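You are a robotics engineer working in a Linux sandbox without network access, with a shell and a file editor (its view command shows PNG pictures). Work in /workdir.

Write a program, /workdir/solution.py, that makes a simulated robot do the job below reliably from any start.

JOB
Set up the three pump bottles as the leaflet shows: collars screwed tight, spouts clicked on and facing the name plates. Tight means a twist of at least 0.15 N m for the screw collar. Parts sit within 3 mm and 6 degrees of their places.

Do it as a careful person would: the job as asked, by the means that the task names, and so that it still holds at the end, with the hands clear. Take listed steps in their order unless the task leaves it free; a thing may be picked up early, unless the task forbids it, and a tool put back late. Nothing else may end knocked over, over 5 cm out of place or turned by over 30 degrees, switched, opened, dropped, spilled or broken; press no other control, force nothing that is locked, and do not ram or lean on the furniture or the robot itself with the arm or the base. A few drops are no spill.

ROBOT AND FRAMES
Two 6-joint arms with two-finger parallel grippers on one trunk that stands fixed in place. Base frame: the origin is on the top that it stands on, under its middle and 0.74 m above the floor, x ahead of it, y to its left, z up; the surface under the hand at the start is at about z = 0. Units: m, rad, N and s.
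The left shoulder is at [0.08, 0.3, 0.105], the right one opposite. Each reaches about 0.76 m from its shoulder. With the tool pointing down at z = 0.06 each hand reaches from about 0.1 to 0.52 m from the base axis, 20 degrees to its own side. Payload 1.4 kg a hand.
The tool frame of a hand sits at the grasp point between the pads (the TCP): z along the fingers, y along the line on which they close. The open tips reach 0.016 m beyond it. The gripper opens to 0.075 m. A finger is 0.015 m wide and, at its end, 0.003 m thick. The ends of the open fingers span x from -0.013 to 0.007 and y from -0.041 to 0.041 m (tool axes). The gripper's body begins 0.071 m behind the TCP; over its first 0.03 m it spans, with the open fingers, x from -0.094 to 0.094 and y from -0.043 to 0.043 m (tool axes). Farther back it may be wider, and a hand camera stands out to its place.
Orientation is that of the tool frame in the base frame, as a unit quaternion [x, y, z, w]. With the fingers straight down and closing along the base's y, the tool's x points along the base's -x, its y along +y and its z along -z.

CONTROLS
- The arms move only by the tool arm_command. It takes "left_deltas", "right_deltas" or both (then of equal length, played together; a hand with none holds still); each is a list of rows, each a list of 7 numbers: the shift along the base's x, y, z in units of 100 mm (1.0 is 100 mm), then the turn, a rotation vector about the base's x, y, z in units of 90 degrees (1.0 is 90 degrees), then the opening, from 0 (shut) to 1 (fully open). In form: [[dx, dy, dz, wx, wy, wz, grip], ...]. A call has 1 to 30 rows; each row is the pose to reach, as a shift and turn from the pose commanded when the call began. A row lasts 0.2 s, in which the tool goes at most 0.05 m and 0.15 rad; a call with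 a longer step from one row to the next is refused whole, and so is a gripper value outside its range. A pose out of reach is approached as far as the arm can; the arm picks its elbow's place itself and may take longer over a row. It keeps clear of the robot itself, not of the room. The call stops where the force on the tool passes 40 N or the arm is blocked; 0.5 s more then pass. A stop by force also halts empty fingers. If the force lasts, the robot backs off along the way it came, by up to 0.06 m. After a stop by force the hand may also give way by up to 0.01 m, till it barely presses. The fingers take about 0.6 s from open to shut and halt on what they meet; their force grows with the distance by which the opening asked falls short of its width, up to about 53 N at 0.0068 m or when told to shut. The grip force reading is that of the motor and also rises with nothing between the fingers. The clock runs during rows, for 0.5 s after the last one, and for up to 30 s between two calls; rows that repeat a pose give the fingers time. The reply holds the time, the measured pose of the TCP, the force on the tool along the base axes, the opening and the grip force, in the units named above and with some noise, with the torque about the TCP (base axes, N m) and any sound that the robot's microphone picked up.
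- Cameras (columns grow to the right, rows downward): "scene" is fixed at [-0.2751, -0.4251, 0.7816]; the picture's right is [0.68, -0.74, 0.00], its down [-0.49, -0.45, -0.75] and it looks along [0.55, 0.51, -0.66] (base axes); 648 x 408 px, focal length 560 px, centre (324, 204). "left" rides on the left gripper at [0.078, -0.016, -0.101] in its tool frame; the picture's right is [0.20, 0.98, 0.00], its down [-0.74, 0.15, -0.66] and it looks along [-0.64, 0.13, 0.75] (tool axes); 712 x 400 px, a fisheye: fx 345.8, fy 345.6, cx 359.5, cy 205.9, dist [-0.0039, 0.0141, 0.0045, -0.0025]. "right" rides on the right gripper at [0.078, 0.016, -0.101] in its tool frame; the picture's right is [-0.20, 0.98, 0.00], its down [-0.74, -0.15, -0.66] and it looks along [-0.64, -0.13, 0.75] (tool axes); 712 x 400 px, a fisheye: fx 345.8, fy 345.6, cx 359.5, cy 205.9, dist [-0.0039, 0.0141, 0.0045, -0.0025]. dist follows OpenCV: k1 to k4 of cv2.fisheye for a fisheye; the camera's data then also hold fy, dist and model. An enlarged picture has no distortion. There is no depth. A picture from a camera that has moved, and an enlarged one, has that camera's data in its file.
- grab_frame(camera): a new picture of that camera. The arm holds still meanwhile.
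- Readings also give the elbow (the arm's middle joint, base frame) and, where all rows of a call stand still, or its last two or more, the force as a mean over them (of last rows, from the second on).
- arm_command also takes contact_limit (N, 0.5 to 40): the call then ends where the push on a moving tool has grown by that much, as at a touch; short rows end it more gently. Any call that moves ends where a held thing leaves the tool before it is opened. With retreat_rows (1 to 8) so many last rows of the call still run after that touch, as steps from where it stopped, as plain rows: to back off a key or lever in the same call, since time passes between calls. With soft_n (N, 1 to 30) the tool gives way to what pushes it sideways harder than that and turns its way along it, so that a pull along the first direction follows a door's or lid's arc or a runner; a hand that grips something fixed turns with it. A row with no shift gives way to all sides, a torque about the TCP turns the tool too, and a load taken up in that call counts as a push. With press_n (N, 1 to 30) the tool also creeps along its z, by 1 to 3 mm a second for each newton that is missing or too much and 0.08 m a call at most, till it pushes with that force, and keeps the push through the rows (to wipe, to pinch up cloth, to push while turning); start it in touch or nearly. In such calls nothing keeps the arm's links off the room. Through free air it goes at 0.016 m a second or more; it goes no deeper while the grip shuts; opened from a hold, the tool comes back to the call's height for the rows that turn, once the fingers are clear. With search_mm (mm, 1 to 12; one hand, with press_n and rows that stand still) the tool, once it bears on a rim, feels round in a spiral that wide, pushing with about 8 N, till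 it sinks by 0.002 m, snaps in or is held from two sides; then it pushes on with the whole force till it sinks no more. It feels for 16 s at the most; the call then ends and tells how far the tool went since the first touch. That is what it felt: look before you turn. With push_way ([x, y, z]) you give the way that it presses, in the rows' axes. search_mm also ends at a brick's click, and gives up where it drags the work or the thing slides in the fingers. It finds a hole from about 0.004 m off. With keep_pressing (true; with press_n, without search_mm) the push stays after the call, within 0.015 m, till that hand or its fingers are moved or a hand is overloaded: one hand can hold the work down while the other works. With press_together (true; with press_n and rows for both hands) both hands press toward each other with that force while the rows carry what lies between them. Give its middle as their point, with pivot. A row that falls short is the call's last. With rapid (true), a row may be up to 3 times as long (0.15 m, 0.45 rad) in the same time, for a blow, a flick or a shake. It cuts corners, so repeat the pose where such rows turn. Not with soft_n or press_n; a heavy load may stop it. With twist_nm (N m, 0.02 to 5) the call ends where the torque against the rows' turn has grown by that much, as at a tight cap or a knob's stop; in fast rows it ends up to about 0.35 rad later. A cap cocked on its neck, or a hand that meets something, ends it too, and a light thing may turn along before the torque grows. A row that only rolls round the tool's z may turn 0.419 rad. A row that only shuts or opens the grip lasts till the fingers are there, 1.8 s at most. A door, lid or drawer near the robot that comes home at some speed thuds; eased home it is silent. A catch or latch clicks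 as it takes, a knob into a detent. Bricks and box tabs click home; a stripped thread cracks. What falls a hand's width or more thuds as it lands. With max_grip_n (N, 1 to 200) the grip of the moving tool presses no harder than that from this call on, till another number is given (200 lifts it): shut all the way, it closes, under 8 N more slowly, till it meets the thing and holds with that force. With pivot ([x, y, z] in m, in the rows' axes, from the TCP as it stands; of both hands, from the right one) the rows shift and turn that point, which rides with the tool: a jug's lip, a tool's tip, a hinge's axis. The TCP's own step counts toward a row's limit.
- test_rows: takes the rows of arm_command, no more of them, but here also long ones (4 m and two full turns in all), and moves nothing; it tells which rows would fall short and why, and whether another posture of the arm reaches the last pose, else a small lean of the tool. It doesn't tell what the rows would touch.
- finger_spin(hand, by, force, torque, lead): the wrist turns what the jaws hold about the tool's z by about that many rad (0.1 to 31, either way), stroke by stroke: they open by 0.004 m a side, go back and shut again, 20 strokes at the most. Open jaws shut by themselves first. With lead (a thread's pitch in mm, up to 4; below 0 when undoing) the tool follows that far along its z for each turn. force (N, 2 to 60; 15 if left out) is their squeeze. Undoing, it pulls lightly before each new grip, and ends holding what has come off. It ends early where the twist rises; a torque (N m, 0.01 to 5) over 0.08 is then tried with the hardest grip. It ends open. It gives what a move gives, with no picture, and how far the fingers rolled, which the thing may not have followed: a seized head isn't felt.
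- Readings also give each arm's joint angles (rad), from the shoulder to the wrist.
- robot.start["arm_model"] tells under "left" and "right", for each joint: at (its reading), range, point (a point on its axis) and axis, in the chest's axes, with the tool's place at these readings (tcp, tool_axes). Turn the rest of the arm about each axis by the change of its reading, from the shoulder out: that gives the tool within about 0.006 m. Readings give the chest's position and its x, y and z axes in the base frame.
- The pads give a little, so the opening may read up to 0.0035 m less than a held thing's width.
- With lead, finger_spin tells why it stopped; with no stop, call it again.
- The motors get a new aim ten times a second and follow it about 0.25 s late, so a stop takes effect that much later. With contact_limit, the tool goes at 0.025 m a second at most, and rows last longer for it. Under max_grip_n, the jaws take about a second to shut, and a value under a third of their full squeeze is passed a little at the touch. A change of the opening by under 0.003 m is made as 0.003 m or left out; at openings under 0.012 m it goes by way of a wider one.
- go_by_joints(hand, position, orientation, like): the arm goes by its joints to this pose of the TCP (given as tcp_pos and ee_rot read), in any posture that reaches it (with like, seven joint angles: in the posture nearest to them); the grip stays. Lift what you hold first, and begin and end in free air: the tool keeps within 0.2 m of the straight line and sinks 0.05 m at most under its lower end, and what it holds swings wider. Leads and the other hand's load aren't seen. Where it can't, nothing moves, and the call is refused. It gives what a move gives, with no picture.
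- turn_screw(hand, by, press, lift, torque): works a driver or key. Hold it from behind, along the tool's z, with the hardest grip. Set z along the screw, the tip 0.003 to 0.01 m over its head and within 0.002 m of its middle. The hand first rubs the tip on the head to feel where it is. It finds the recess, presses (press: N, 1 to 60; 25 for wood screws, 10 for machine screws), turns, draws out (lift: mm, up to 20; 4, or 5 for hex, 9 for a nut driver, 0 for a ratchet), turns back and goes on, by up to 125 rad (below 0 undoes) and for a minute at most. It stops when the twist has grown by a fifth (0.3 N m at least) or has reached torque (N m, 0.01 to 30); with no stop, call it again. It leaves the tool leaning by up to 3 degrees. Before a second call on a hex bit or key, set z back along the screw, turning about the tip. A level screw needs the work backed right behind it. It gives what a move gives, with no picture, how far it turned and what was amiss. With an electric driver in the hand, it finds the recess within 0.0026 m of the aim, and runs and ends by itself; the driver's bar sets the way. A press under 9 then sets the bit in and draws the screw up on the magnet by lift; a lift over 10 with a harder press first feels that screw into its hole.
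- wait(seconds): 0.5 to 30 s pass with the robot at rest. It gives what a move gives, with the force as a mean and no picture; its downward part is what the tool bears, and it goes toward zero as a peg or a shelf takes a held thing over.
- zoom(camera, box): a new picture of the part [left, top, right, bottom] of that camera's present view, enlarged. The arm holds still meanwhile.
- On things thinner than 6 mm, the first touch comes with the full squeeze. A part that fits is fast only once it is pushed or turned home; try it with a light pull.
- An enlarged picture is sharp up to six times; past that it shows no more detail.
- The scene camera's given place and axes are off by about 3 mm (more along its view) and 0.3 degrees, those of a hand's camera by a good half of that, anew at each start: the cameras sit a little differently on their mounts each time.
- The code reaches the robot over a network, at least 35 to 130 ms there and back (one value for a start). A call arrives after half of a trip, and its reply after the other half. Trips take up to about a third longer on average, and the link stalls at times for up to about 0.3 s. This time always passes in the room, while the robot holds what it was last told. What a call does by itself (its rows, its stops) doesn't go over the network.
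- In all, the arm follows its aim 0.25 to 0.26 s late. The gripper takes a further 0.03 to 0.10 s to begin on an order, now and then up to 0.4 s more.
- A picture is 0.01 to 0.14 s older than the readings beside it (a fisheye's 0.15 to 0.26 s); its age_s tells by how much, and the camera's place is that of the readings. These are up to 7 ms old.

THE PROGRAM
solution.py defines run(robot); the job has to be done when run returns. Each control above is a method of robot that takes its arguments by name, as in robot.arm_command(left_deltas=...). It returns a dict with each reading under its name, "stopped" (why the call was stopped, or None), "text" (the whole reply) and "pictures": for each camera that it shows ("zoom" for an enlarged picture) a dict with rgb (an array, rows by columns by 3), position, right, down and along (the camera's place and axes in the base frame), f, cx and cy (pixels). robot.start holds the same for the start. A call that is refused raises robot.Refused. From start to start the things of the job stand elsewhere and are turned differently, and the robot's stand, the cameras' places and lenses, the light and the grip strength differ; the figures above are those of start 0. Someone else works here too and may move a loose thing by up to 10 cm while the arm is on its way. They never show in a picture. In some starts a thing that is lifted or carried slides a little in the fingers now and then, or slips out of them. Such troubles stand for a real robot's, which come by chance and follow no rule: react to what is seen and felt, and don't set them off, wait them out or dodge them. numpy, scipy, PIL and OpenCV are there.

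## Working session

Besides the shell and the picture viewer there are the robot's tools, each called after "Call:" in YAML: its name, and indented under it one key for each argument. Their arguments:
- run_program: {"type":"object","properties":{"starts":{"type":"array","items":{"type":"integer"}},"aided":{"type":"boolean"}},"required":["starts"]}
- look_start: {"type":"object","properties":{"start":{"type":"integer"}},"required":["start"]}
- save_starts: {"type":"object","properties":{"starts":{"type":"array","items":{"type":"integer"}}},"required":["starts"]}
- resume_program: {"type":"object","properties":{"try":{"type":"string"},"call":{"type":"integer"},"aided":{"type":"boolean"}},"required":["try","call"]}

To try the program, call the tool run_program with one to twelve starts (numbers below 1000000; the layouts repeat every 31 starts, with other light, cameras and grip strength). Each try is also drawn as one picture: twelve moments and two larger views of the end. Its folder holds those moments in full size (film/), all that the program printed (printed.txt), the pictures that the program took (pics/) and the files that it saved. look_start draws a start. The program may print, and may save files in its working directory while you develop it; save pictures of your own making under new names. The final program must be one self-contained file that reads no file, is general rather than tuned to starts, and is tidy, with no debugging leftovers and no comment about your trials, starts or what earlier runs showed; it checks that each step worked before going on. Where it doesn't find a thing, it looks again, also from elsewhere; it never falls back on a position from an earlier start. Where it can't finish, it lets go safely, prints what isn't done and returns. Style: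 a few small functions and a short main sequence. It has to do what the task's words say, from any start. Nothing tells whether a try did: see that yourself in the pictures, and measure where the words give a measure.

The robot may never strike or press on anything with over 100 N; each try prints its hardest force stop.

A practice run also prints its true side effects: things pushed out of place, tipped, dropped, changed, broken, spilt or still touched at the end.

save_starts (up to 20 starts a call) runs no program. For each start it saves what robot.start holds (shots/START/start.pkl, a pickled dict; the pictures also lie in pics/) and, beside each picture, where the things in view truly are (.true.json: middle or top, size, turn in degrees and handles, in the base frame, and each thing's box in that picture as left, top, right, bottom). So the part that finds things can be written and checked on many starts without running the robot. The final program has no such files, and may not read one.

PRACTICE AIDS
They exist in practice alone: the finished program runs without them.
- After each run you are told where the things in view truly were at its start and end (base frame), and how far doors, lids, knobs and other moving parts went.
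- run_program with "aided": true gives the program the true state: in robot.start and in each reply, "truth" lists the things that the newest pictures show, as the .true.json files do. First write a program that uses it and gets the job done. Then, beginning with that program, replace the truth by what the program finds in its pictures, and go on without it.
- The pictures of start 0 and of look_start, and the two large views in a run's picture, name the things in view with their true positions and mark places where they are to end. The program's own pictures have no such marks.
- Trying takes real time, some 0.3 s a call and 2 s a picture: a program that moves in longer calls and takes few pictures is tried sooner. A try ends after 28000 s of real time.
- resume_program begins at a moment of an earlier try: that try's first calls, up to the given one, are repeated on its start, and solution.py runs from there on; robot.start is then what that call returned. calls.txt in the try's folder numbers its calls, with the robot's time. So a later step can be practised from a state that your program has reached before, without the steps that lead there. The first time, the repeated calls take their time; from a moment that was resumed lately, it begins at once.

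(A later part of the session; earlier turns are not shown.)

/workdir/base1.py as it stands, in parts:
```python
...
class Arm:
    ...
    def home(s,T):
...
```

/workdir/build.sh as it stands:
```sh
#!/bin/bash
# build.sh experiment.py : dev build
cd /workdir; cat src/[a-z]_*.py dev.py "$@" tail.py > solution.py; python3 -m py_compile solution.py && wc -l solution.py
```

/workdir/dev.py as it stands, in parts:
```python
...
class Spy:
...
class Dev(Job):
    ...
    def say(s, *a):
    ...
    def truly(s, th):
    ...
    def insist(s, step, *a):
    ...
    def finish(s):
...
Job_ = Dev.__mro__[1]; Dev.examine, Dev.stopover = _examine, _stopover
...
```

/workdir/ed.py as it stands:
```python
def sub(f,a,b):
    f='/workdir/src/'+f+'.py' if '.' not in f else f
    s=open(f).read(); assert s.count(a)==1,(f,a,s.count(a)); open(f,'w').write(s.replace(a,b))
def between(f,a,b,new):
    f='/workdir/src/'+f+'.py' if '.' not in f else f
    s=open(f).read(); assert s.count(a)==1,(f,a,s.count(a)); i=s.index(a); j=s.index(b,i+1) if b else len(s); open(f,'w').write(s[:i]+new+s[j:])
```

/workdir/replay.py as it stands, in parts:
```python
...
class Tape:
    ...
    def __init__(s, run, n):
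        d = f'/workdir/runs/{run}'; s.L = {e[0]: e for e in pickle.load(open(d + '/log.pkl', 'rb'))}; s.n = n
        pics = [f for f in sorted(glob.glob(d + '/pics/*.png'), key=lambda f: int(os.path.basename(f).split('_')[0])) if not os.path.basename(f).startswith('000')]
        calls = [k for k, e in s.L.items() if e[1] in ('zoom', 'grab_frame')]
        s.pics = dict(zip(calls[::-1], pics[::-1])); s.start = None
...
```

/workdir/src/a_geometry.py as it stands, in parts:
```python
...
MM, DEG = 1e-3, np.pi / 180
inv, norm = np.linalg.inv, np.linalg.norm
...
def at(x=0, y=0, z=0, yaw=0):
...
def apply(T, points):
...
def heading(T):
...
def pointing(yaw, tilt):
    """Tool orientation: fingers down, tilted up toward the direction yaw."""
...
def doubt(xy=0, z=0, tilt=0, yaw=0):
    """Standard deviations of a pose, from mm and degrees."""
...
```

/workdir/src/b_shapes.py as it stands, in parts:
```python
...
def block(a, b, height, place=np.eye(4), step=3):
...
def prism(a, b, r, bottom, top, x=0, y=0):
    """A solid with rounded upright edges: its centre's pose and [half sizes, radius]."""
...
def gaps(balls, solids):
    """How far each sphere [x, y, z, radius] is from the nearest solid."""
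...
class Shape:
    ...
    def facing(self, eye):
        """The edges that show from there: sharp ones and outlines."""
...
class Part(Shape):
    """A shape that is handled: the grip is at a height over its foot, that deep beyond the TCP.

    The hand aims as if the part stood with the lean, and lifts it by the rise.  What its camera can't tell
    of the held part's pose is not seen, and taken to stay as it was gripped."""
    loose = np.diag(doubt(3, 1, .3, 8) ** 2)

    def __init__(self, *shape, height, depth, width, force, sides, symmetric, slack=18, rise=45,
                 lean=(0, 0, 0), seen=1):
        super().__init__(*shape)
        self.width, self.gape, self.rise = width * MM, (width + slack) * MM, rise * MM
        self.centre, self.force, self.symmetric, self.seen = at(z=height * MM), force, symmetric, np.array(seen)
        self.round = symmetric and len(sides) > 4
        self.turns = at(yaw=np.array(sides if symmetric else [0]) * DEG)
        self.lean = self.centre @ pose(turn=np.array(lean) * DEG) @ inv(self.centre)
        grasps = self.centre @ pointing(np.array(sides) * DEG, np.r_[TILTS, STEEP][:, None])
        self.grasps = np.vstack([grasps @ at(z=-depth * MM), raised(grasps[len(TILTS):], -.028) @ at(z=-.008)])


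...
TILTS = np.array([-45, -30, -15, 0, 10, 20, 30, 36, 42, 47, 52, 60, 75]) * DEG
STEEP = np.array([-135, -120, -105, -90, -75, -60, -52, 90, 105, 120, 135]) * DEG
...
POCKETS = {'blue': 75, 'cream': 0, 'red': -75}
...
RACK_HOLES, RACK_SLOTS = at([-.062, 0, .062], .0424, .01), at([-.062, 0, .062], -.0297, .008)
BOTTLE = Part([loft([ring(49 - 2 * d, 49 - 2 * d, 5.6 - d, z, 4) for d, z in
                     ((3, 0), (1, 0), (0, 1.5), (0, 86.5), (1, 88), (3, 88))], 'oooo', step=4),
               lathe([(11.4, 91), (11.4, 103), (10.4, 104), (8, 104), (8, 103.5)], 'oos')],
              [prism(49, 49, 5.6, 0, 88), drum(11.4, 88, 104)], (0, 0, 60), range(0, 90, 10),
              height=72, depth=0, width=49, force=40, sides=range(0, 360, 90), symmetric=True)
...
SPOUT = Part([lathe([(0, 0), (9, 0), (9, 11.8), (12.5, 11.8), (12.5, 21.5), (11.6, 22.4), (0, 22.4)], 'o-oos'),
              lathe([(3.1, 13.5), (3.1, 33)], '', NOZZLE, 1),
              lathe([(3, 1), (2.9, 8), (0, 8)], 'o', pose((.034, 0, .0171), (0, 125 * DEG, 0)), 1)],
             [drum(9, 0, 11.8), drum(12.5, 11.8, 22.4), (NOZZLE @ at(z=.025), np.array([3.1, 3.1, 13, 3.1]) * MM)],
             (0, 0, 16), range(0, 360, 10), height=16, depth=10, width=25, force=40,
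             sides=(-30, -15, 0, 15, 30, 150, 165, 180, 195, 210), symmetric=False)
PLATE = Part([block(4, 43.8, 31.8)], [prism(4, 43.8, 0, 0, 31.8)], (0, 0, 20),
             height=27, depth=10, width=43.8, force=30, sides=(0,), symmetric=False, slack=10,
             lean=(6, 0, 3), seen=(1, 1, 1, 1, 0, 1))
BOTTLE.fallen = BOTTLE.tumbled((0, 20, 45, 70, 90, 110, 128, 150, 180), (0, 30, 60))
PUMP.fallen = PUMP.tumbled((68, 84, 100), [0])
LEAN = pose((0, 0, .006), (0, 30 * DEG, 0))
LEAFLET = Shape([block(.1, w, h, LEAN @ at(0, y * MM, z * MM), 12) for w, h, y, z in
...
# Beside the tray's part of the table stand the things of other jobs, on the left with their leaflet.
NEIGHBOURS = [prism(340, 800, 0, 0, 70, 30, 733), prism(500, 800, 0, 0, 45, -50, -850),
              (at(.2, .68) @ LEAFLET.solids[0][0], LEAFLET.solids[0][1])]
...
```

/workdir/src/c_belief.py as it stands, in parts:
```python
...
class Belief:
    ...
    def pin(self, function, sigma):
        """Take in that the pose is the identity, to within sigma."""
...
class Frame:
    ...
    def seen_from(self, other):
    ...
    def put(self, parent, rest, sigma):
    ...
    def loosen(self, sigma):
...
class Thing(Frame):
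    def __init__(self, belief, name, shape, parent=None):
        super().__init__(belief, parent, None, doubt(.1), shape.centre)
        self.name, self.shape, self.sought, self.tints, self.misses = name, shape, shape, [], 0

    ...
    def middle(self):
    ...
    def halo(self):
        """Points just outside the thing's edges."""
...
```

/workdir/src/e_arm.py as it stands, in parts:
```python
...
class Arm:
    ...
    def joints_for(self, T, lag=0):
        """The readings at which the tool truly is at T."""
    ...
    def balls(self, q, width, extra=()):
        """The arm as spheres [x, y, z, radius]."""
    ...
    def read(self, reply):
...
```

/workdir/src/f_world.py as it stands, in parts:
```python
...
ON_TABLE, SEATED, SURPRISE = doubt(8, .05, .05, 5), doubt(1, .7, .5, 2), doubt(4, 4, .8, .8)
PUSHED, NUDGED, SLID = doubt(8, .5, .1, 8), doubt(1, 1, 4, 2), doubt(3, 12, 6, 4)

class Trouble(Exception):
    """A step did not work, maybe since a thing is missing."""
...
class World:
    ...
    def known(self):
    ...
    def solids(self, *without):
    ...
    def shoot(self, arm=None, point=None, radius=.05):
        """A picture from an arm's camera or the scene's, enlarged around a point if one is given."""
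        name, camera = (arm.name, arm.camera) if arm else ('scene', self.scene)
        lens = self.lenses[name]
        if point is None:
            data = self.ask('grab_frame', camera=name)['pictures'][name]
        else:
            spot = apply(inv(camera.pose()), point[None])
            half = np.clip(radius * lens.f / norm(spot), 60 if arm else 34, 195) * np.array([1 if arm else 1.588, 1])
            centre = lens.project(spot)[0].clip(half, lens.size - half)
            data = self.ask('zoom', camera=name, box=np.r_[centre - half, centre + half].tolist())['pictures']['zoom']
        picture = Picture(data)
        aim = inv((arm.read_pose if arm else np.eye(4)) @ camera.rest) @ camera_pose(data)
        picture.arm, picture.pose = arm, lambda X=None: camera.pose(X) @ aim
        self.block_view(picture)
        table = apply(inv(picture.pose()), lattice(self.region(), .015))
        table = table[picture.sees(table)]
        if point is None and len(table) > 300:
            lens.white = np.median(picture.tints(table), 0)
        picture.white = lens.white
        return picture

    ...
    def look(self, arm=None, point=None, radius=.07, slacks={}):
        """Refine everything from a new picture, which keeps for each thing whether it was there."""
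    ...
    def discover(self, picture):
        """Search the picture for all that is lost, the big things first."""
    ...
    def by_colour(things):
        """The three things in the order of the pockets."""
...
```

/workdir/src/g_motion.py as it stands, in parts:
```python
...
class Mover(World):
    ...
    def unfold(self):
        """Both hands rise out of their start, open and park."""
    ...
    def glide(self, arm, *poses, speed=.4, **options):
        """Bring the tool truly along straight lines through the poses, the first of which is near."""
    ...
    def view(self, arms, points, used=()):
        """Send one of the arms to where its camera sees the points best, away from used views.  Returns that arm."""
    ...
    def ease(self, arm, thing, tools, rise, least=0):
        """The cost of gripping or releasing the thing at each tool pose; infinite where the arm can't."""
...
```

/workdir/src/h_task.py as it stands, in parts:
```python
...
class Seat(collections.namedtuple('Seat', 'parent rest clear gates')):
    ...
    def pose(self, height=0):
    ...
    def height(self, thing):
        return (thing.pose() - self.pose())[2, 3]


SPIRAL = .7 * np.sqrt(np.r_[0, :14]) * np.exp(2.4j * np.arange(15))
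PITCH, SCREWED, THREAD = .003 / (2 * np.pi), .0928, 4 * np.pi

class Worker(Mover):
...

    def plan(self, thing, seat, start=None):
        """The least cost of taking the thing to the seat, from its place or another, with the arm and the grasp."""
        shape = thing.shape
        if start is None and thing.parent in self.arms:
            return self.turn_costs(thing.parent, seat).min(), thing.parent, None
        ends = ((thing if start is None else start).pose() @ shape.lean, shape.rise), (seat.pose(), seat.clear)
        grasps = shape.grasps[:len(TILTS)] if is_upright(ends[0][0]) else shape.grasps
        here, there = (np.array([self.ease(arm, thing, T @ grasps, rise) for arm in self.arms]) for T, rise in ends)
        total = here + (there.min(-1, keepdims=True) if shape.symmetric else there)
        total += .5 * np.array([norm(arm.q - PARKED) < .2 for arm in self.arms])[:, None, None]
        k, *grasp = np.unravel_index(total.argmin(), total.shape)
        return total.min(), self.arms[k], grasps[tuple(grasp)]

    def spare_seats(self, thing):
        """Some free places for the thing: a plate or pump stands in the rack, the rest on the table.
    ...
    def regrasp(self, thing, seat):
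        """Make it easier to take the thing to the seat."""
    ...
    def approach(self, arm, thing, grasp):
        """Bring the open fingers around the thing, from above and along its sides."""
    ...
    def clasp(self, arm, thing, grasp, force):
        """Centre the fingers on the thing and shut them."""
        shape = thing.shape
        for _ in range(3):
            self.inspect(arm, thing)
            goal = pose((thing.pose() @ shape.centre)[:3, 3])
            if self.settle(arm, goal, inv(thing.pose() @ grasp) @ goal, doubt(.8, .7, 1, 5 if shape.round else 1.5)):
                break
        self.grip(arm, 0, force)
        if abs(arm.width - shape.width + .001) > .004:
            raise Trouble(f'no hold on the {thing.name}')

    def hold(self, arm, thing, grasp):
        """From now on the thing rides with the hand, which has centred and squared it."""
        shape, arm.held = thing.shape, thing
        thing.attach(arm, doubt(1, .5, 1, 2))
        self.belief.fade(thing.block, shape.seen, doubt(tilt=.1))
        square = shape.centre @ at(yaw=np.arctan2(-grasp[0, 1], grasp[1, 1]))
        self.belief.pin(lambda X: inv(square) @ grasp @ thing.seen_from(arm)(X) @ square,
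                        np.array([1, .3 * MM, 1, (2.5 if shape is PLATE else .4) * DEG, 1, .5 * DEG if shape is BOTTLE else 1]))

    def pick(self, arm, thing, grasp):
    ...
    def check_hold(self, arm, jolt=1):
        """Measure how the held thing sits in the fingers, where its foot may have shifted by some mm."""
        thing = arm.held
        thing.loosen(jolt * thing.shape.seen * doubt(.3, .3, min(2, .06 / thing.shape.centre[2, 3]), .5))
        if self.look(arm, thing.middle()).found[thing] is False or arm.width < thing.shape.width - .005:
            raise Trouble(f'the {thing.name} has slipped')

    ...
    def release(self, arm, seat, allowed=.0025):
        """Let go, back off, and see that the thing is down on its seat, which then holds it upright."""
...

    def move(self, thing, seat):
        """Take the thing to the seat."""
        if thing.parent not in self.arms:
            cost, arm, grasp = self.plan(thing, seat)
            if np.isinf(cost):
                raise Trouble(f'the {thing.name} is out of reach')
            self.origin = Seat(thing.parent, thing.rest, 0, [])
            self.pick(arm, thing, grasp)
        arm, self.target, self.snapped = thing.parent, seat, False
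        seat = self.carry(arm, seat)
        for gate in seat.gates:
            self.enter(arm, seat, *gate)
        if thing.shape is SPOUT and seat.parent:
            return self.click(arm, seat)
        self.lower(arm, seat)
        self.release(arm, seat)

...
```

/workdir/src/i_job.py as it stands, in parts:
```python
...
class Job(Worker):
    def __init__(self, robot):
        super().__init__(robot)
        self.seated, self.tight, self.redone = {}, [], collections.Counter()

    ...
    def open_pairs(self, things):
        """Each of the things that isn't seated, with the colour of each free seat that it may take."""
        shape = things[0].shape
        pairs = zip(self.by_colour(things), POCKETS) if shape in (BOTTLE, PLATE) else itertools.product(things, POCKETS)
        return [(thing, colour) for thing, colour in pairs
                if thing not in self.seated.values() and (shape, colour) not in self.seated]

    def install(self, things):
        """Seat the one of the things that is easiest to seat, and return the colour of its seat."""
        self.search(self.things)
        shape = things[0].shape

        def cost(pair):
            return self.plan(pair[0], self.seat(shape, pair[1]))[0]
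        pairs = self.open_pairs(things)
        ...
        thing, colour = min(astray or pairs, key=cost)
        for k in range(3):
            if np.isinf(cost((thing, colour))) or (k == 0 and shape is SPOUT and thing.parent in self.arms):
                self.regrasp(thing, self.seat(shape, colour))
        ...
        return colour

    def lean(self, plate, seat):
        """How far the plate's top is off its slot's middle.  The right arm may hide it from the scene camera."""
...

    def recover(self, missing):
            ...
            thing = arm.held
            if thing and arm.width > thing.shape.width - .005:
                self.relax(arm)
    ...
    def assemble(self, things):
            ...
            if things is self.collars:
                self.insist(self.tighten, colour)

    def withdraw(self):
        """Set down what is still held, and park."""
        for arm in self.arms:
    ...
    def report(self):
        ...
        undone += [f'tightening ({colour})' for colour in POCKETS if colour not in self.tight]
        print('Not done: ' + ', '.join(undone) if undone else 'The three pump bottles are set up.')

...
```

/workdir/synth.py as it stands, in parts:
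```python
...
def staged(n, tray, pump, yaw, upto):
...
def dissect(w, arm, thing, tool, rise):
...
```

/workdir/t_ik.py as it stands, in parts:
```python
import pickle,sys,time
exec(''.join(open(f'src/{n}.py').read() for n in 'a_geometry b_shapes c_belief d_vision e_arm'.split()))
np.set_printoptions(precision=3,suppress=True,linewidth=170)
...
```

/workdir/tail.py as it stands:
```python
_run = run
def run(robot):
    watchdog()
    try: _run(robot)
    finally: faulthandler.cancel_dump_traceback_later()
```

View /tmp/a.png

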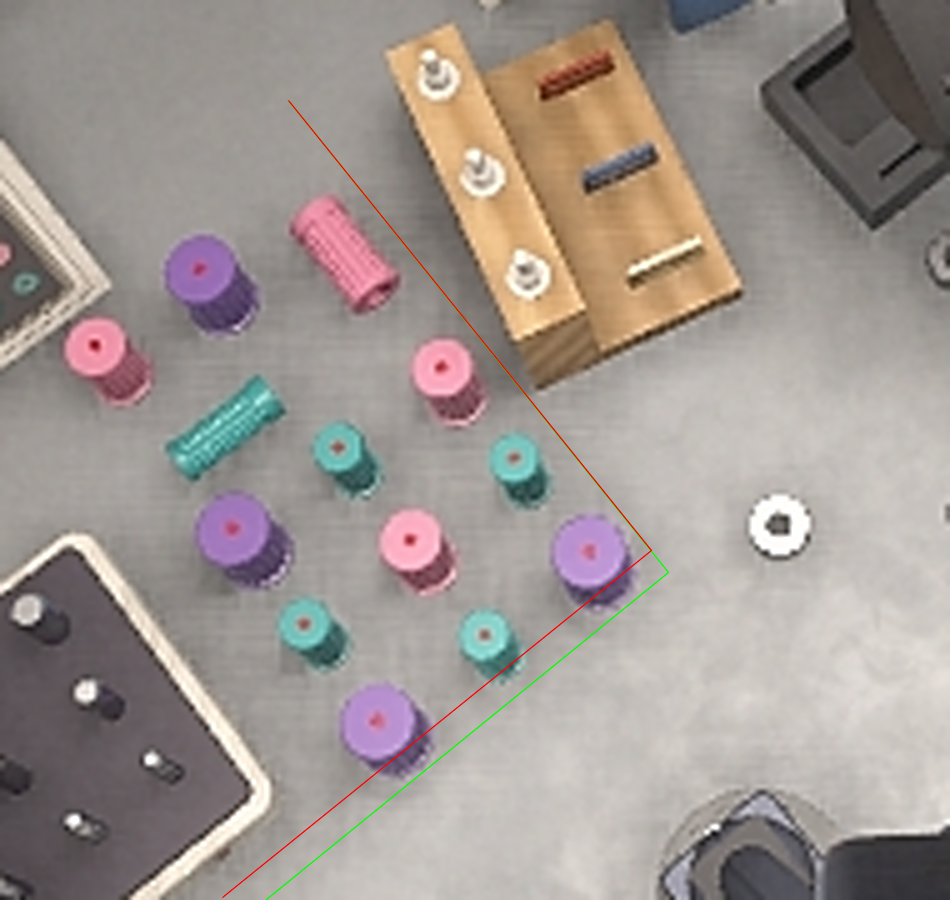

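```bash
cd /workdir && python3 - <<'E'
from ed import *
sub('b_shapes', 'prism(340, 800, 0, 0, 70, 30, 733)', 'prism(328, 800, 25, 0, 66, 36, 733)')
E
cat > pm.py <<'E'
"""pm.py RUN first last [step] : montage of an unaided run's pictures by call number"""
import cv2, numpy as np, sys, glob, os, json
run, a, b = sys.argv[1], int(sys.argv[2]), int(sys.argv[3]); kind = sys.argv[4] if len(sys.argv) > 4 else 'z'; h = int(sys.argv[5]) if len(sys.argv) > 5 else 160
d = f'/workdir/runs/{run}'
pics = [f for f in sorted(glob.glob(d + '/pics/*.png'), key=lambda f: int(os.path.basename(f).split('_')[0])) if not os.path.basename(f).startswith('000')]
calls = [int(l.split()[0]) for l in open(d + '/calls.txt') if l.split()[-1] in ('zoom', 'grab_frame')]
ims = []
for n, f in list(zip(calls[::-1], pics[::-1]))[::-1]:
    if a <= n <= b:
        i = cv2.imread(f); k = 'w' if 'zoom' not in f else 'z' if i.shape[0] == i.shape[1] else 's'
        if k in kind: ims.append(cv2.putText(cv2.resize(i, None, fx=h / i.shape[0], fy=h / i.shape[0], interpolation=cv2.INTER_AREA), str(n), (3, 14), 0, .5, (0, 255, 255), 1))
rows, W = [[]], 1440
for i in ims:
    if sum(x.shape[1] for x in rows[-1]) + i.shape[1] > W: rows.append([])
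    rows[-1].append(i)
cv2.imwrite('/tmp/a.png', np.vstack([np.pad(np.hstack(r), ((0, 0), (0, W - sum(x.shape[1] for x in r)), (0, 0))) for r in rows]))
E
python3 pm.py 052_start24 500 665 z 160
```

```text
(no output)
```

View /tmp/a.png

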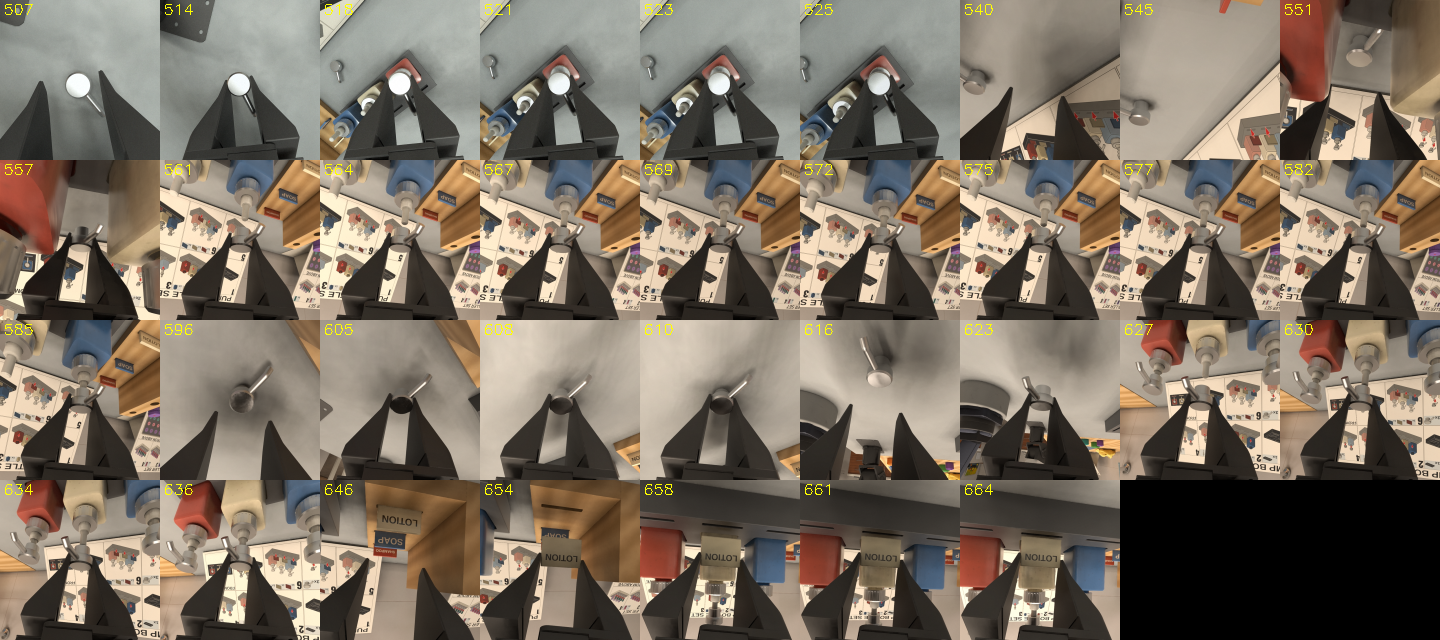

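```bash
cd /workdir && python3 pm.py 052_start24 508 563 ws 260
```

```text
(no output)
```

View /tmp/a.png

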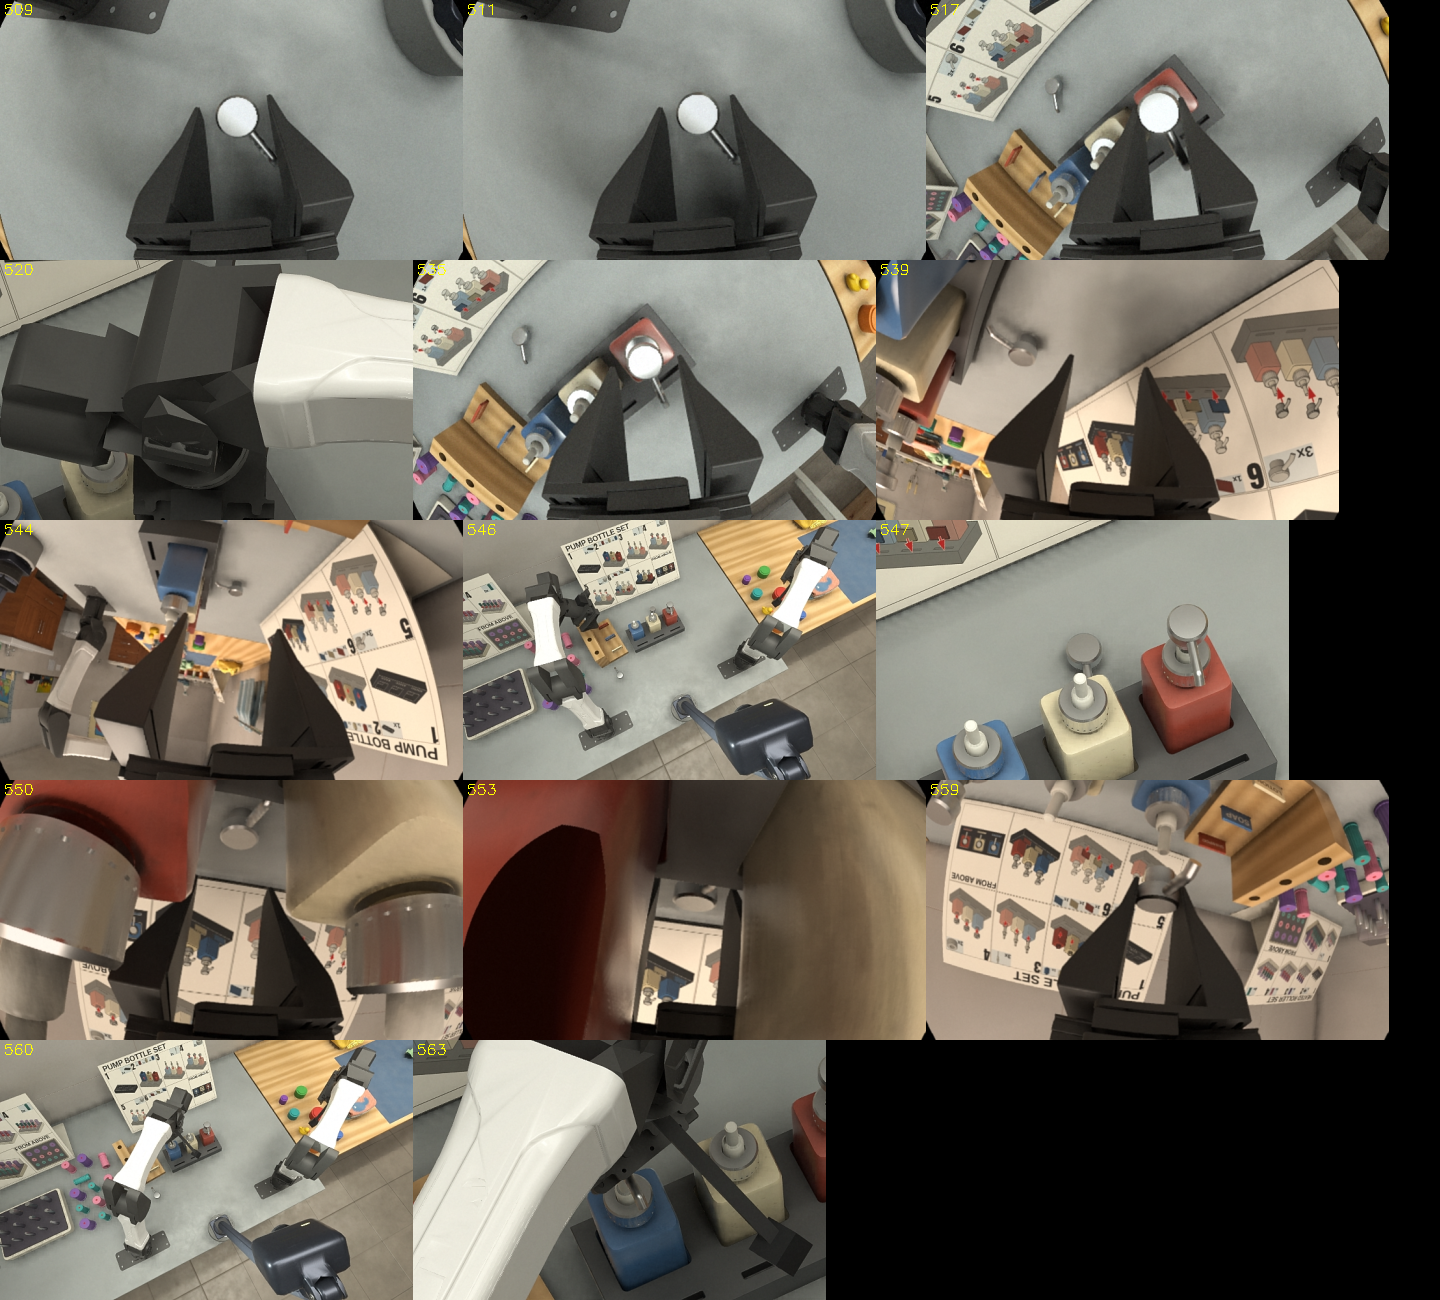

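```bash
cd /workdir && python3 - <<'E'
from synth import *
FLAT = Part([block(4, 43.8, 31.8)], [prism(4, 43.8, 0, 0, 31.8)], (0, 0, 20), height=26, depth=8, width=4, force=40, sides=(90,270), symmetric=False, slack=12)
w = staged(25, (.29,-.39), (.371,-.116), -14, 4)
p = w.plates[1]; p.shape = FLAT
for t,c in ((w.plates[0],'cream'),(w.plates[2],'red')):
    s = w.seat(PLATE,c); t.put(s.parent,s.rest,doubt(.1))
seat = w.seat(PLATE, 'blue'); AL = np.r_[TILTS,STEEP]
for name, T, rise in (('slot', seat.pose(), seat.clear), ('rack', p.pose(), .045)):
  for arm in w.arms:
    for j in (0,1):
      for k in list(range(len(TILTS)))+[17,18,19]:
        d = dissect(w, arm, p, T @ FLAT.grasps[k,j], rise)
        if 'inf' not in d or (name=='slot' and arm.side<0 and j==0 and k<4): print(name, arm.name[0], j, round(AL[k]/DEG), d)
E
```

```text
slot l 1 60 q [ 68.  48.  71.   2.  71. -11.] margin [42. 41. 39. 36.] j2 gap [1. 2. 6. 5.] berth [108. 108. 110. 114.] cost 6.8
slot r 0 -45 q [ 36.  13. 130.  68. 125. -44.] margin [20. 18. 15.  9.] j3 gap [-7. -1.  5. 11.] berth [69. 71. 74. 74.] cost inf
slot r 0 -30 q [ 30.   0. 132.  64. 116. -57.] margin [24. 22. 19. 13.] j3 gap [-1.  0.  5. 12.] berth [81. 83. 86. 87.] cost inf
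slot r 0 -15 q [ 21. -10. 133.  62. 104. -69.] margin [26. 24. 21. 15.] j3 gap [-4.  0.  6.  5.] berth [79. 81. 85. 93.] cost inf
slot r 0 0 q [  9. -15. 134.  62.  90. -81.] margin [26. 24. 21. 15.] j3 gap [-10. -11.  -5.  -8.] berth [78. 81. 86. 94.] cost inf
```

```bash
cd /workdir && cat > /tmp/t2.py <<'E'
import sys; sys.path.insert(0,'/workdir')
from synth import *
FLAT = Part([block(4, 43.8, 31.8)], [prism(4, 43.8, 0, 0, 31.8)], (0, 0, 20), height=26, depth=10, width=4, force=40, sides=(90,270), symmetric=False, slack=9)
w = staged(25, (.29,-.39), (.371,-.116), -14, 4)
p = w.plates[1]; p.shape = FLAT
for t,c in ((w.plates[0],'cream'),(w.plates[2],'red')):
    s = w.seat(PLATE,c); t.put(s.parent,s.rest,doubt(.1))
seat = w.seat(PLATE, 'blue'); AL = np.r_[TILTS,STEEP]
def culprit(arm, tool):
    q = arm.joints_for(tool); B = arm.balls(q, FLAT.gape)[5:]
    g = [(gaps(B, t.solids()) - .2*B[:,3].clip(0,.02)) for t in w.known() if t is not p] + [gaps(B,[(w.home@a,b) for a,b in NEIGHBOURS])]
    i, k = np.unravel_index(np.argmin(g), np.shape(g))
    return ([t.name for t in w.known() if t is not p]+['nb'])[i], (apply(inv(tool), B[k:k+1,:3])[0]/MM).round()
for name, T, rise in (('slot', seat.pose(), seat.clear), ('rack', p.pose(), .045), ('rack0', w.rack.pose() @ RACK_SLOTS[0], .045)):
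  for arm in w.arms[1:]:
    for j in (0,1):
      for k in (0,1,2,3,5,6,9,11):
        if name=='slot' and (j==0) != (k<3): continue
        if name!='slot' and (j==0) == (k<3) and k not in (3,5): continue
        d = dissect(w, arm, p, T @ FLAT.grasps[k,j], rise)
        print(name, arm.name[0], j, round(AL[k]/DEG), d[d.index('margin'):], culprit(arm, T @ FLAT.grasps[k,j]))
E
python3 /tmp/t2.py
```

```text
slot r 0 -45 margin [20. 18. 14.  9.] j3 gap [-7. -1.  7. 13.] berth [69. 71. 75. 74.] cost inf ('rack', array([ -72.,  -27., -166.]))
slot r 0 -30 margin [24. 22. 18. 13.] j3 gap [ 1.  2.  7. 13.] berth [82. 83. 86. 87.] cost 1.9 ('bottle', array([ -3., -19., -48.]))
slot r 0 -15 margin [26. 24. 20. 15.] j3 gap [-1.  2.  7.  5.] berth [79. 82. 86. 93.] cost inf ('bottle', array([ -3., -19., -48.]))
slot r 1 0 margin [26. 24. 21. 15.] j3 gap [-22. -23. -17. -10.] berth [82. 84. 89. 97.] cost inf ('spout', array([-76.,  26., -92.]))
slot r 1 20 margin [24. 22. 19. 13.] j3 gap [-18. -11.  -9. -14.] berth [79. 81. 87. 95.] cost inf ('spout', array([-46.,  26., -92.]))
slot r 1 30 margin [16. 16. 15. 10.] j3 gap [-15. -10. -12. -10.] berth [79. 81. 86. 95.] cost inf ('spout', array([-46.,  26., -92.]))
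slot r 1 47 margin [-5. -5. -5. -5.] j5 gap [-13.  -5.  -4.  -7.] berth [79. 79. 80. 84.] cost inf ('spout', array([-80.,  21., -72.]))
slot r 1 60 margin [-22. -22. -22. -22.] j5 gap [-5.  4.  7.  7.] berth [67. 67. 68. 72.] cost inf ('rack', array([  82.,   16., -112.]))
rack r 0 0 margin [28. 26. 23. 19.] j3 gap [-6. -5.  6. 20.] berth [144. 143. 142. 135.] cost inf ('rack', array([-51.,  19., -48.]))
rack r 0 20 margin [41. 39. 36. 31.] j3 gap [-22. -19. -16. -17.] berth [155. 154. 152. 149.] cost inf ('collar', array([  82.,   16., -112.]))
rack r 0 30 margin [47. 45. 42. 36.] j3 gap [-28. -29. -28. -29.] berth [146. 148. 152. 154.] cost inf ('bottle', array([  82.,   16., -112.]))
rack r 0 47 margin [44. 44. 44. 44.] j4 gap [-42. -42. -41. -28.] berth [133. 135. 138. 144.] cost inf ('bottle', array([  82.,   16., -112.]))
rack r 0 60 margin [30. 30. 30. 30.] j4 gap [-40. -40. -40. -40.] berth [124. 126. 129. 134.] cost inf ('bottle', array([  82.,   16., -112.]))
rack r 1 -45 margin [20. 20. 20. 20.] j5 gap [-40. -36. -35. -33.] berth [123. 125. 127. 132.] cost inf ('bottle', array([ -44.,    0., -120.]))
rack r 1 -30 margin [14. 14. 14. 14.] j5 gap [-27. -27. -21. -15.] berth [131. 133. 136. 141.] cost inf ('bottle', array([-76.,   0., -92.]))
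rack r 1 -15 margin [7. 7. 7. 7.] j5 gap [-5. -4.  2.  2.] berth [142. 144. 147. 152.] cost inf ('bottle', array([-80., -20., -72.]))
rack r 1 0 margin [-0. -0. -0. -0.] j5 gap [10. 19. 25. 26.] berth [155. 154. 153. 152.] cost inf ('rack', array([ 4., -8., 13.]))
rack r 1 20 margin [-12. -12. -12. -12.] j5 gap [ 9. 16. 27. 39.] berth [154. 154. 150. 143.] cost inf ('rack', array([ 4., -8., 13.]))
rack0 r 0 0 margin [31. 29. 26. 20.] j3 gap [-6. -5.  6. 20.] berth [102. 101. 101. 102.] cost inf ('rack', array([-51.,  19., -48.]))
rack0 r 0 20 margin [44. 41. 38. 33.] j3 gap [ 9. 17. 11. 10.] berth [ 96.  97.  99. 106.] cost 0.7 ('rack', array([ 4., -8., 13.]))
rack0 r 0 30 margin [42. 43. 44. 38.] j3 gap [ 8. 11. 16.  3.] berth [91. 91. 92. 95.] cost 1.1 ('rack', array([ 4., -8., 13.]))
rack0 r 0 47 margin [32. 34. 36. 40.] j2 gap [-1.  8. 12. 11.] berth [94. 92. 89. 87.] cost inf ('tray', array([  82.,   16., -112.]))
rack0 r 0 60 margin [26. 27. 29. 31.] j2 gap [-27. -26. -12.  10.] berth [82. 86. 93. 90.] cost inf ('tray', array([  82.,   16., -112.]))
rack0 r 1 -45 margin [17. 17. 17. 17.] j5 gap [-36. -38. -42. -30.] berth [80. 83. 86. 84.] cost inf ('spout', array([ -37.,   39., -166.]))
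rack0 r 1 -30 margin [10. 10. 10. 10.] j5 gap [-29. -24. -13. -11.] berth [88. 87. 86. 88.] cost inf ('spout', array([ -32.,   38., -166.]))
rack0 r 1 -15 margin [2. 2. 2. 2.] j5 gap [-1.  1.  5.  5.] berth [ 93.  94.  96. 101.] cost inf ('bottle', array([-76.,  26., -92.]))
rack0 r 1 0 margin [-7. -7. -7. -7.] j5 gap [10. 19. 28. 31.] berth [107. 109. 112. 115.] cost inf ('rack', array([ 4., -8., 13.]))
rack0 r 1 20 margin [-20. -20. -20. -20.] j5 gap [ 9. 16. 27. 39.] berth [118. 118. 117. 119.] cost inf ('rack', array([ 4., -8., 13.]))
```

```bash
cd /workdir && python3 - <<'E'
from ed import *
sub('b_shapes', 'sides=(-30, -15, 0, 15, 30, 150, 165, 180, 195, 210)', 'sides=(-30, -15, 0, 15, 30, 170, 180, 190)')
sub('b_shapes', '''"""A shape that is handled: the grip is at a height over its foot, that deep beyond the TCP.
''', '''"""A shape that is handled: the grip is at a height over its foot, that deep beyond the TCP, and that far aside.
''')
sub('b_shapes', 'lean=(0, 0, 0), seen=1):', 'aside=0, lean=(0, 0, 0), seen=1):')
sub('b_shapes', 'grasps = self.centre @ pointing(np.array(sides) * DEG, np.r_[TILTS, STEEP][:, None])',
 'grasps = self.centre @ at(yaw=np.array(sides) * DEG) @ at(aside * MM) @ pointing(0, np.r_[TILTS, STEEP][:, None])')
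sub('b_shapes', '''seen=(1, 1, 1, 1, 0, 1))
''', '''seen=(1, 1, 1, 1, 0, 1))
PLATE_BY_FACES = Part([PLATE.edges], PLATE.solids, (0, 0, 20), height=26, depth=10, width=4, force=50,
                      sides=(90, 270), symmetric=False, slack=11, aside=11, seen=(1, 1, 1, 0, 1, 1))
''')
sub('c_belief', 'self.name, self.shape, self.sought, self.tints, self.misses = name, shape, shape, [], 0',
 '''self.name, self.tints, self.misses = name, [], 0
        self.kind = self.shape = self.sought = shape''')
sub('h_task', '''        self.belief.pin(lambda X: inv(square) @ grasp @ thing.seen_from(arm)(X) @ square,
                        np.array([1, .3 * MM, 1, (2.5 if shape is PLATE else .4) * DEG, 1, .5 * DEG if shape is BOTTLE else 1]))
''', '''        roll, yaw = 2.5 if shape is PLATE else .4, .5 if shape in (BOTTLE, PLATE_BY_FACES) else 60
        self.belief.pin(lambda X: inv(square) @ grasp @ thing.seen_from(arm)(X) @ square,
                        np.array([1, .3 * MM, 1, roll * DEG, 1, yaw * DEG]))
''')
sub('h_task', "if abs(arm.width - shape.width + .001) > .004:", "if not shape.least < arm.width < shape.width + .003:")
sub('h_task', "or arm.width < thing.shape.width - .005:", "or arm.width < thing.shape.least:")
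sub('i_job', "if thing and arm.width > thing.shape.width - .005:", "if thing and arm.width > thing.shape.least:")
sub('b_shapes', "self.width, self.gape, self.rise = width * MM, (width + slack) * MM, rise * MM", "self.least, self.width, self.gape, self.rise = np.array([max(width - 5, .5), width, width + slack, rise]) * MM")
import re
s = open('src/i_job.py').read().replace('things[0].shape', 'things[0].kind'); open('src/i_job.py','w').write(s)
between('i_job', '        for k in range(3):\n            if np.isinf(cost(', '    def lean(', '''        seat = self.seat(shape, colour)
        if thing.shape is PLATE and np.isinf(self.plan(thing, seat, seat)[0]):
            self.change_grip(thing, seat)
        for k in range(3):
            if np.isinf(cost((thing, colour))) or (k == 0 and shape is SPOUT and thing.parent in self.arms):
                self.regrasp(thing, seat)
        self.move(thing, seat)
        if shape is PLATE and self.lean(thing, seat) > (1.6 + .15 * self.redone[colour]) * MM:
            self.redone[colour] += 1
            raise Trouble('the name plate leans')
        self.seated[shape, colour] = thing
        return colour

    def change_grip(self, plate, seat):
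        """Where the hand has no room in front of a slot, the plate is stood on the table and taken by its faces."""
        twin = copy.copy(plate)
        twin.shape = PLATE_BY_FACES
        self.move(plate, min(self.spare_seats(twin), key=lambda spare: self.plan(plate, spare)[0] + self.plan(twin, seat, spare)[0]))
        plate.shape = twin.shape

    def face(self, colour):
        """See that the nozzle points at the name plate's slot, and turn it if it doesn't."""
        spout, seat = self.seated[SPOUT, colour], self.seat(SPOUT, colour)
        for _ in range(4):
            spout.loosen(SKEWED)
            arm = self.view(self.arms, spout.halo())
            for camera, point in (arm, None), (None, spout.middle()), (arm, spout.middle()):
                self.look(camera, point, slacks={spout: SKEWED})
            if abs(seat.skew(spout)) < 3.5 * DEG:
                return
            self.swivel(spout, seat)
        raise Trouble('the spout does not face its name plate')

''')
sub('f_world', "PUSHED, NUDGED, SLID = doubt(8, .5, .1, 8), doubt(1, 1, 4, 2), doubt(3, 12, 6, 4)", "PUSHED, NUDGED, SLID, SKEWED = doubt(8, .5, .1, 8), doubt(1, 1, 4, 2), doubt(3, 12, 6, 4), doubt(.5, yaw=8)")
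sub('h_task', '''        return (thing.pose() - self.pose())[2, 3]
''', '''        return (thing.pose() - self.pose())[2, 3]

    def skew(self, thing):
        return heading(inv(self.pose()) @ thing.pose())
''')
sub('h_task', '''    def move(self, thing, seat):''', '''    def swivel(self, spout, seat):
        """Turn the spout on its pump."""
        cost, arm, grasp = self.plan(spout, seat)
        if np.isinf(cost):
            raise Trouble('the spout is out of reach')
        self.approach(arm, spout, grasp)
        self.clasp(arm, spout, grasp, SPOUT.force)
        turns = at(yaw=np.linspace(0, -seat.skew(spout), 4))
        self.glide(arm, *spout.pose() @ turns @ inv(spout.pose()) @ arm.pose(), speed=.2)
        self.release(arm, seat)

    def move(self, thing, seat):''')
E
grep -n "def between" -A6 ed.py; sed -n 28,62p src/i_job.py
```

```text
4:def between(f,a,b,new):
5-    f='/workdir/src/'+f+'.py' if '.' not in f else f
6-    s=open(f).read(); assert s.count(a)==1,(f,a,s.count(a)); i=s.index(a); j=s.index(b,i+1) if b else len(s); open(f,'w').write(s[:i]+new+s[j:])
    def install(self, things):
        """Seat the one of the things that is easiest to seat, and return the colour of its seat."""
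        self.search(self.things)
        shape = things[0].kind

        def cost(pair):
            return self.plan(pair[0], self.seat(shape, pair[1]))[0]
        pairs = self.open_pairs(things)
        astray = [(thing, colour) for thing, colour in pairs if thing.parent not in (None, self.rack) or thing.sought is not shape]
        thing, colour = min(astray or pairs, key=cost)
        seat = self.seat(shape, colour)
        if thing.shape is PLATE and np.isinf(self.plan(thing, seat, seat)[0]):
            self.change_grip(thing, seat)
        for k in range(3):
            if np.isinf(cost((thing, colour))) or (k == 0 and shape is SPOUT and thing.parent in self.arms):
                self.regrasp(thing, seat)
        self.move(thing, seat)
        if shape is PLATE and self.lean(thing, seat) > (1.6 + .15 * self.redone[colour]) * MM:
            self.redone[colour] += 1
            raise Trouble('the name plate leans')
        self.seated[shape, colour] = thing
        return colour

    def change_grip(self, plate, seat):
        """Where the hand has no room in front of a slot, the plate is stood on the table and taken by its faces."""
        twin = copy.copy(plate)
        twin.shape = PLATE_BY_FACES
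        self.move(plate, min(self.spare_seats(twin), key=lambda spare: self.plan(plate, spare)[0] + self.plan(twin, seat, spare)[0]))
        plate.shape = twin.shape

    def face(self, colour):
        """See that the nozzle points at the name plate's slot, and turn it if it doesn't."""
        spout, seat = self.seated[SPOUT, colour], self.seat(SPOUT, colour)
        for _ in range(4):
            spout.loosen(SKEWED)
```

```bash
cd /workdir && python3 - <<'E'
from ed import *
sub('i_job', '''        if thing.shape is PLATE and np.isinf(self.plan(thing, seat, seat)[0]):
            self.change_grip(thing, seat)
''', '''        if thing.shape is PLATE and not self.reaches(thing, seat):
            self.change_grip(thing, seat)
''')
sub('i_job', '''        self.move(plate, min(self.spare_seats(twin), key=lambda spare: self.plan(plate, spare)[0] + self.plan(twin, seat, spare)[0]))
        plate.shape = twin.shape
''', '''        if self.reaches(twin, seat):
            self.move(plate, min(self.spare_seats(twin), key=lambda spare: self.plan(plate, spare)[0] + self.plan(twin, seat, spare)[0]))
            plate.shape = twin.shape
''')
sub('h_task', '''    def plan(self, thing, seat, start=None):''', '''    def reaches(self, thing, seat):
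        tools = seat.pose() @ thing.shape.grasps[:len(TILTS)]
        return np.isfinite([self.ease(arm, thing, tools, seat.clear) for arm in self.arms]).any()

    def plan(self, thing, seat, start=None):''')
sub('i_job', "self.seated, self.tight, self.redone = {}, [], collections.Counter()", "self.seated, self.tight, self.facing, self.redone = {}, [], [], collections.Counter()")
sub('i_job', '''            if abs(seat.skew(spout)) < 3.5 * DEG:
                return
''', '''            if abs(seat.skew(spout)) < 3.5 * DEG:
                return self.facing.append(colour)
''')
sub('i_job', '''                self.insist(self.tighten, colour)
''', '''                self.insist(self.tighten, colour)
            if things is self.spouts:
                self.insist(self.face, colour)
''')
sub('i_job', '''        print('Not done''', '''        undone += [f'turning the spout ({colour})' for colour in POCKETS if colour not in self.facing]
        print('Not done''')
E
cat > x27.py <<'E'
def _face(s, colour):
    Job_.face(s, colour); t = s.seated[SPOUT, colour]; s.say('  FACED', round(s.seat(SPOUT, colour).skew(t) / DEG, 1), s.truly(t))
def _swivel(s, t, seat):
    s.say('  SWIVEL', round(seat.skew(t) / DEG, 1), s.truly(t)); Job_.swivel(s, t, seat); s.say('  SWIVELLED', round(seat.skew(t) / DEG, 1), s.truly(t))
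Dev.face, Dev.swivel = _face, _swivel
E
cat x27.py >> dev.py
cat > x27.py <<'E'
def run(robot):
    job = Dev(Spy(robot))
    try:
        job.discover(job.shoot()); job.unfold(); job.insist(job.survey)
        if job.home[1, 3] < -.3:
            b = job.by_colour(job.bottles)[0]; job.insist(job.move, b, job.seat(BOTTLE, 'blue'))
            for y in POCKETS.values():
                T = job.tray.pose() @ at(.014, y * MM, .138, np.pi)
                job.extra = getattr(job, 'extra', []) + [(T @ p, z) for p, z in SPOUT.solids] + [(T @ at(z=-.13) @ p, z) for p, z in BOTTLE.solids if y < 50]
            sol = job.solids; job.solids = lambda *w: sol(*w) + job.extra
            p = job.by_colour(job.plates)[0]
            job.open_pairs = lambda things: [(p, 'blue')]
            job.insist(job.install, job.plates)
        else:
            c = job.insist(job.install, job.bottles)
            op = job.open_pairs; job.open_pairs = lambda things: [x for x in op(things) if x[1] == c]
            job.insist(job.install, job.pumps); job.insist(job.install, job.collars); job.insist(job.tighten, c)
            seat = job.seat; off = (14 if job.home[1, 3] > 0 else -14) * DEG
            job.seat = lambda sh, c: seat(sh, c)._replace(rest=seat(sh, c).rest @ at(yaw=off))
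            job.insist(job.install, job.spouts); job.seat = seat
            t = job.seated[SPOUT, c]; t.put(t.parent, seat(SPOUT, c).rest, SEATED)
            job.insist(job.face, c)
        job.withdraw()
    except Exception:
        traceback.print_exc(file=sys.stdout)
    job.finish()
    print('-' + ' ' * 3000 + '-')
E
./build.sh x27.py; python3 pm.py 052_start23 545 600 z 240
```

```text
1935 solution.py
```

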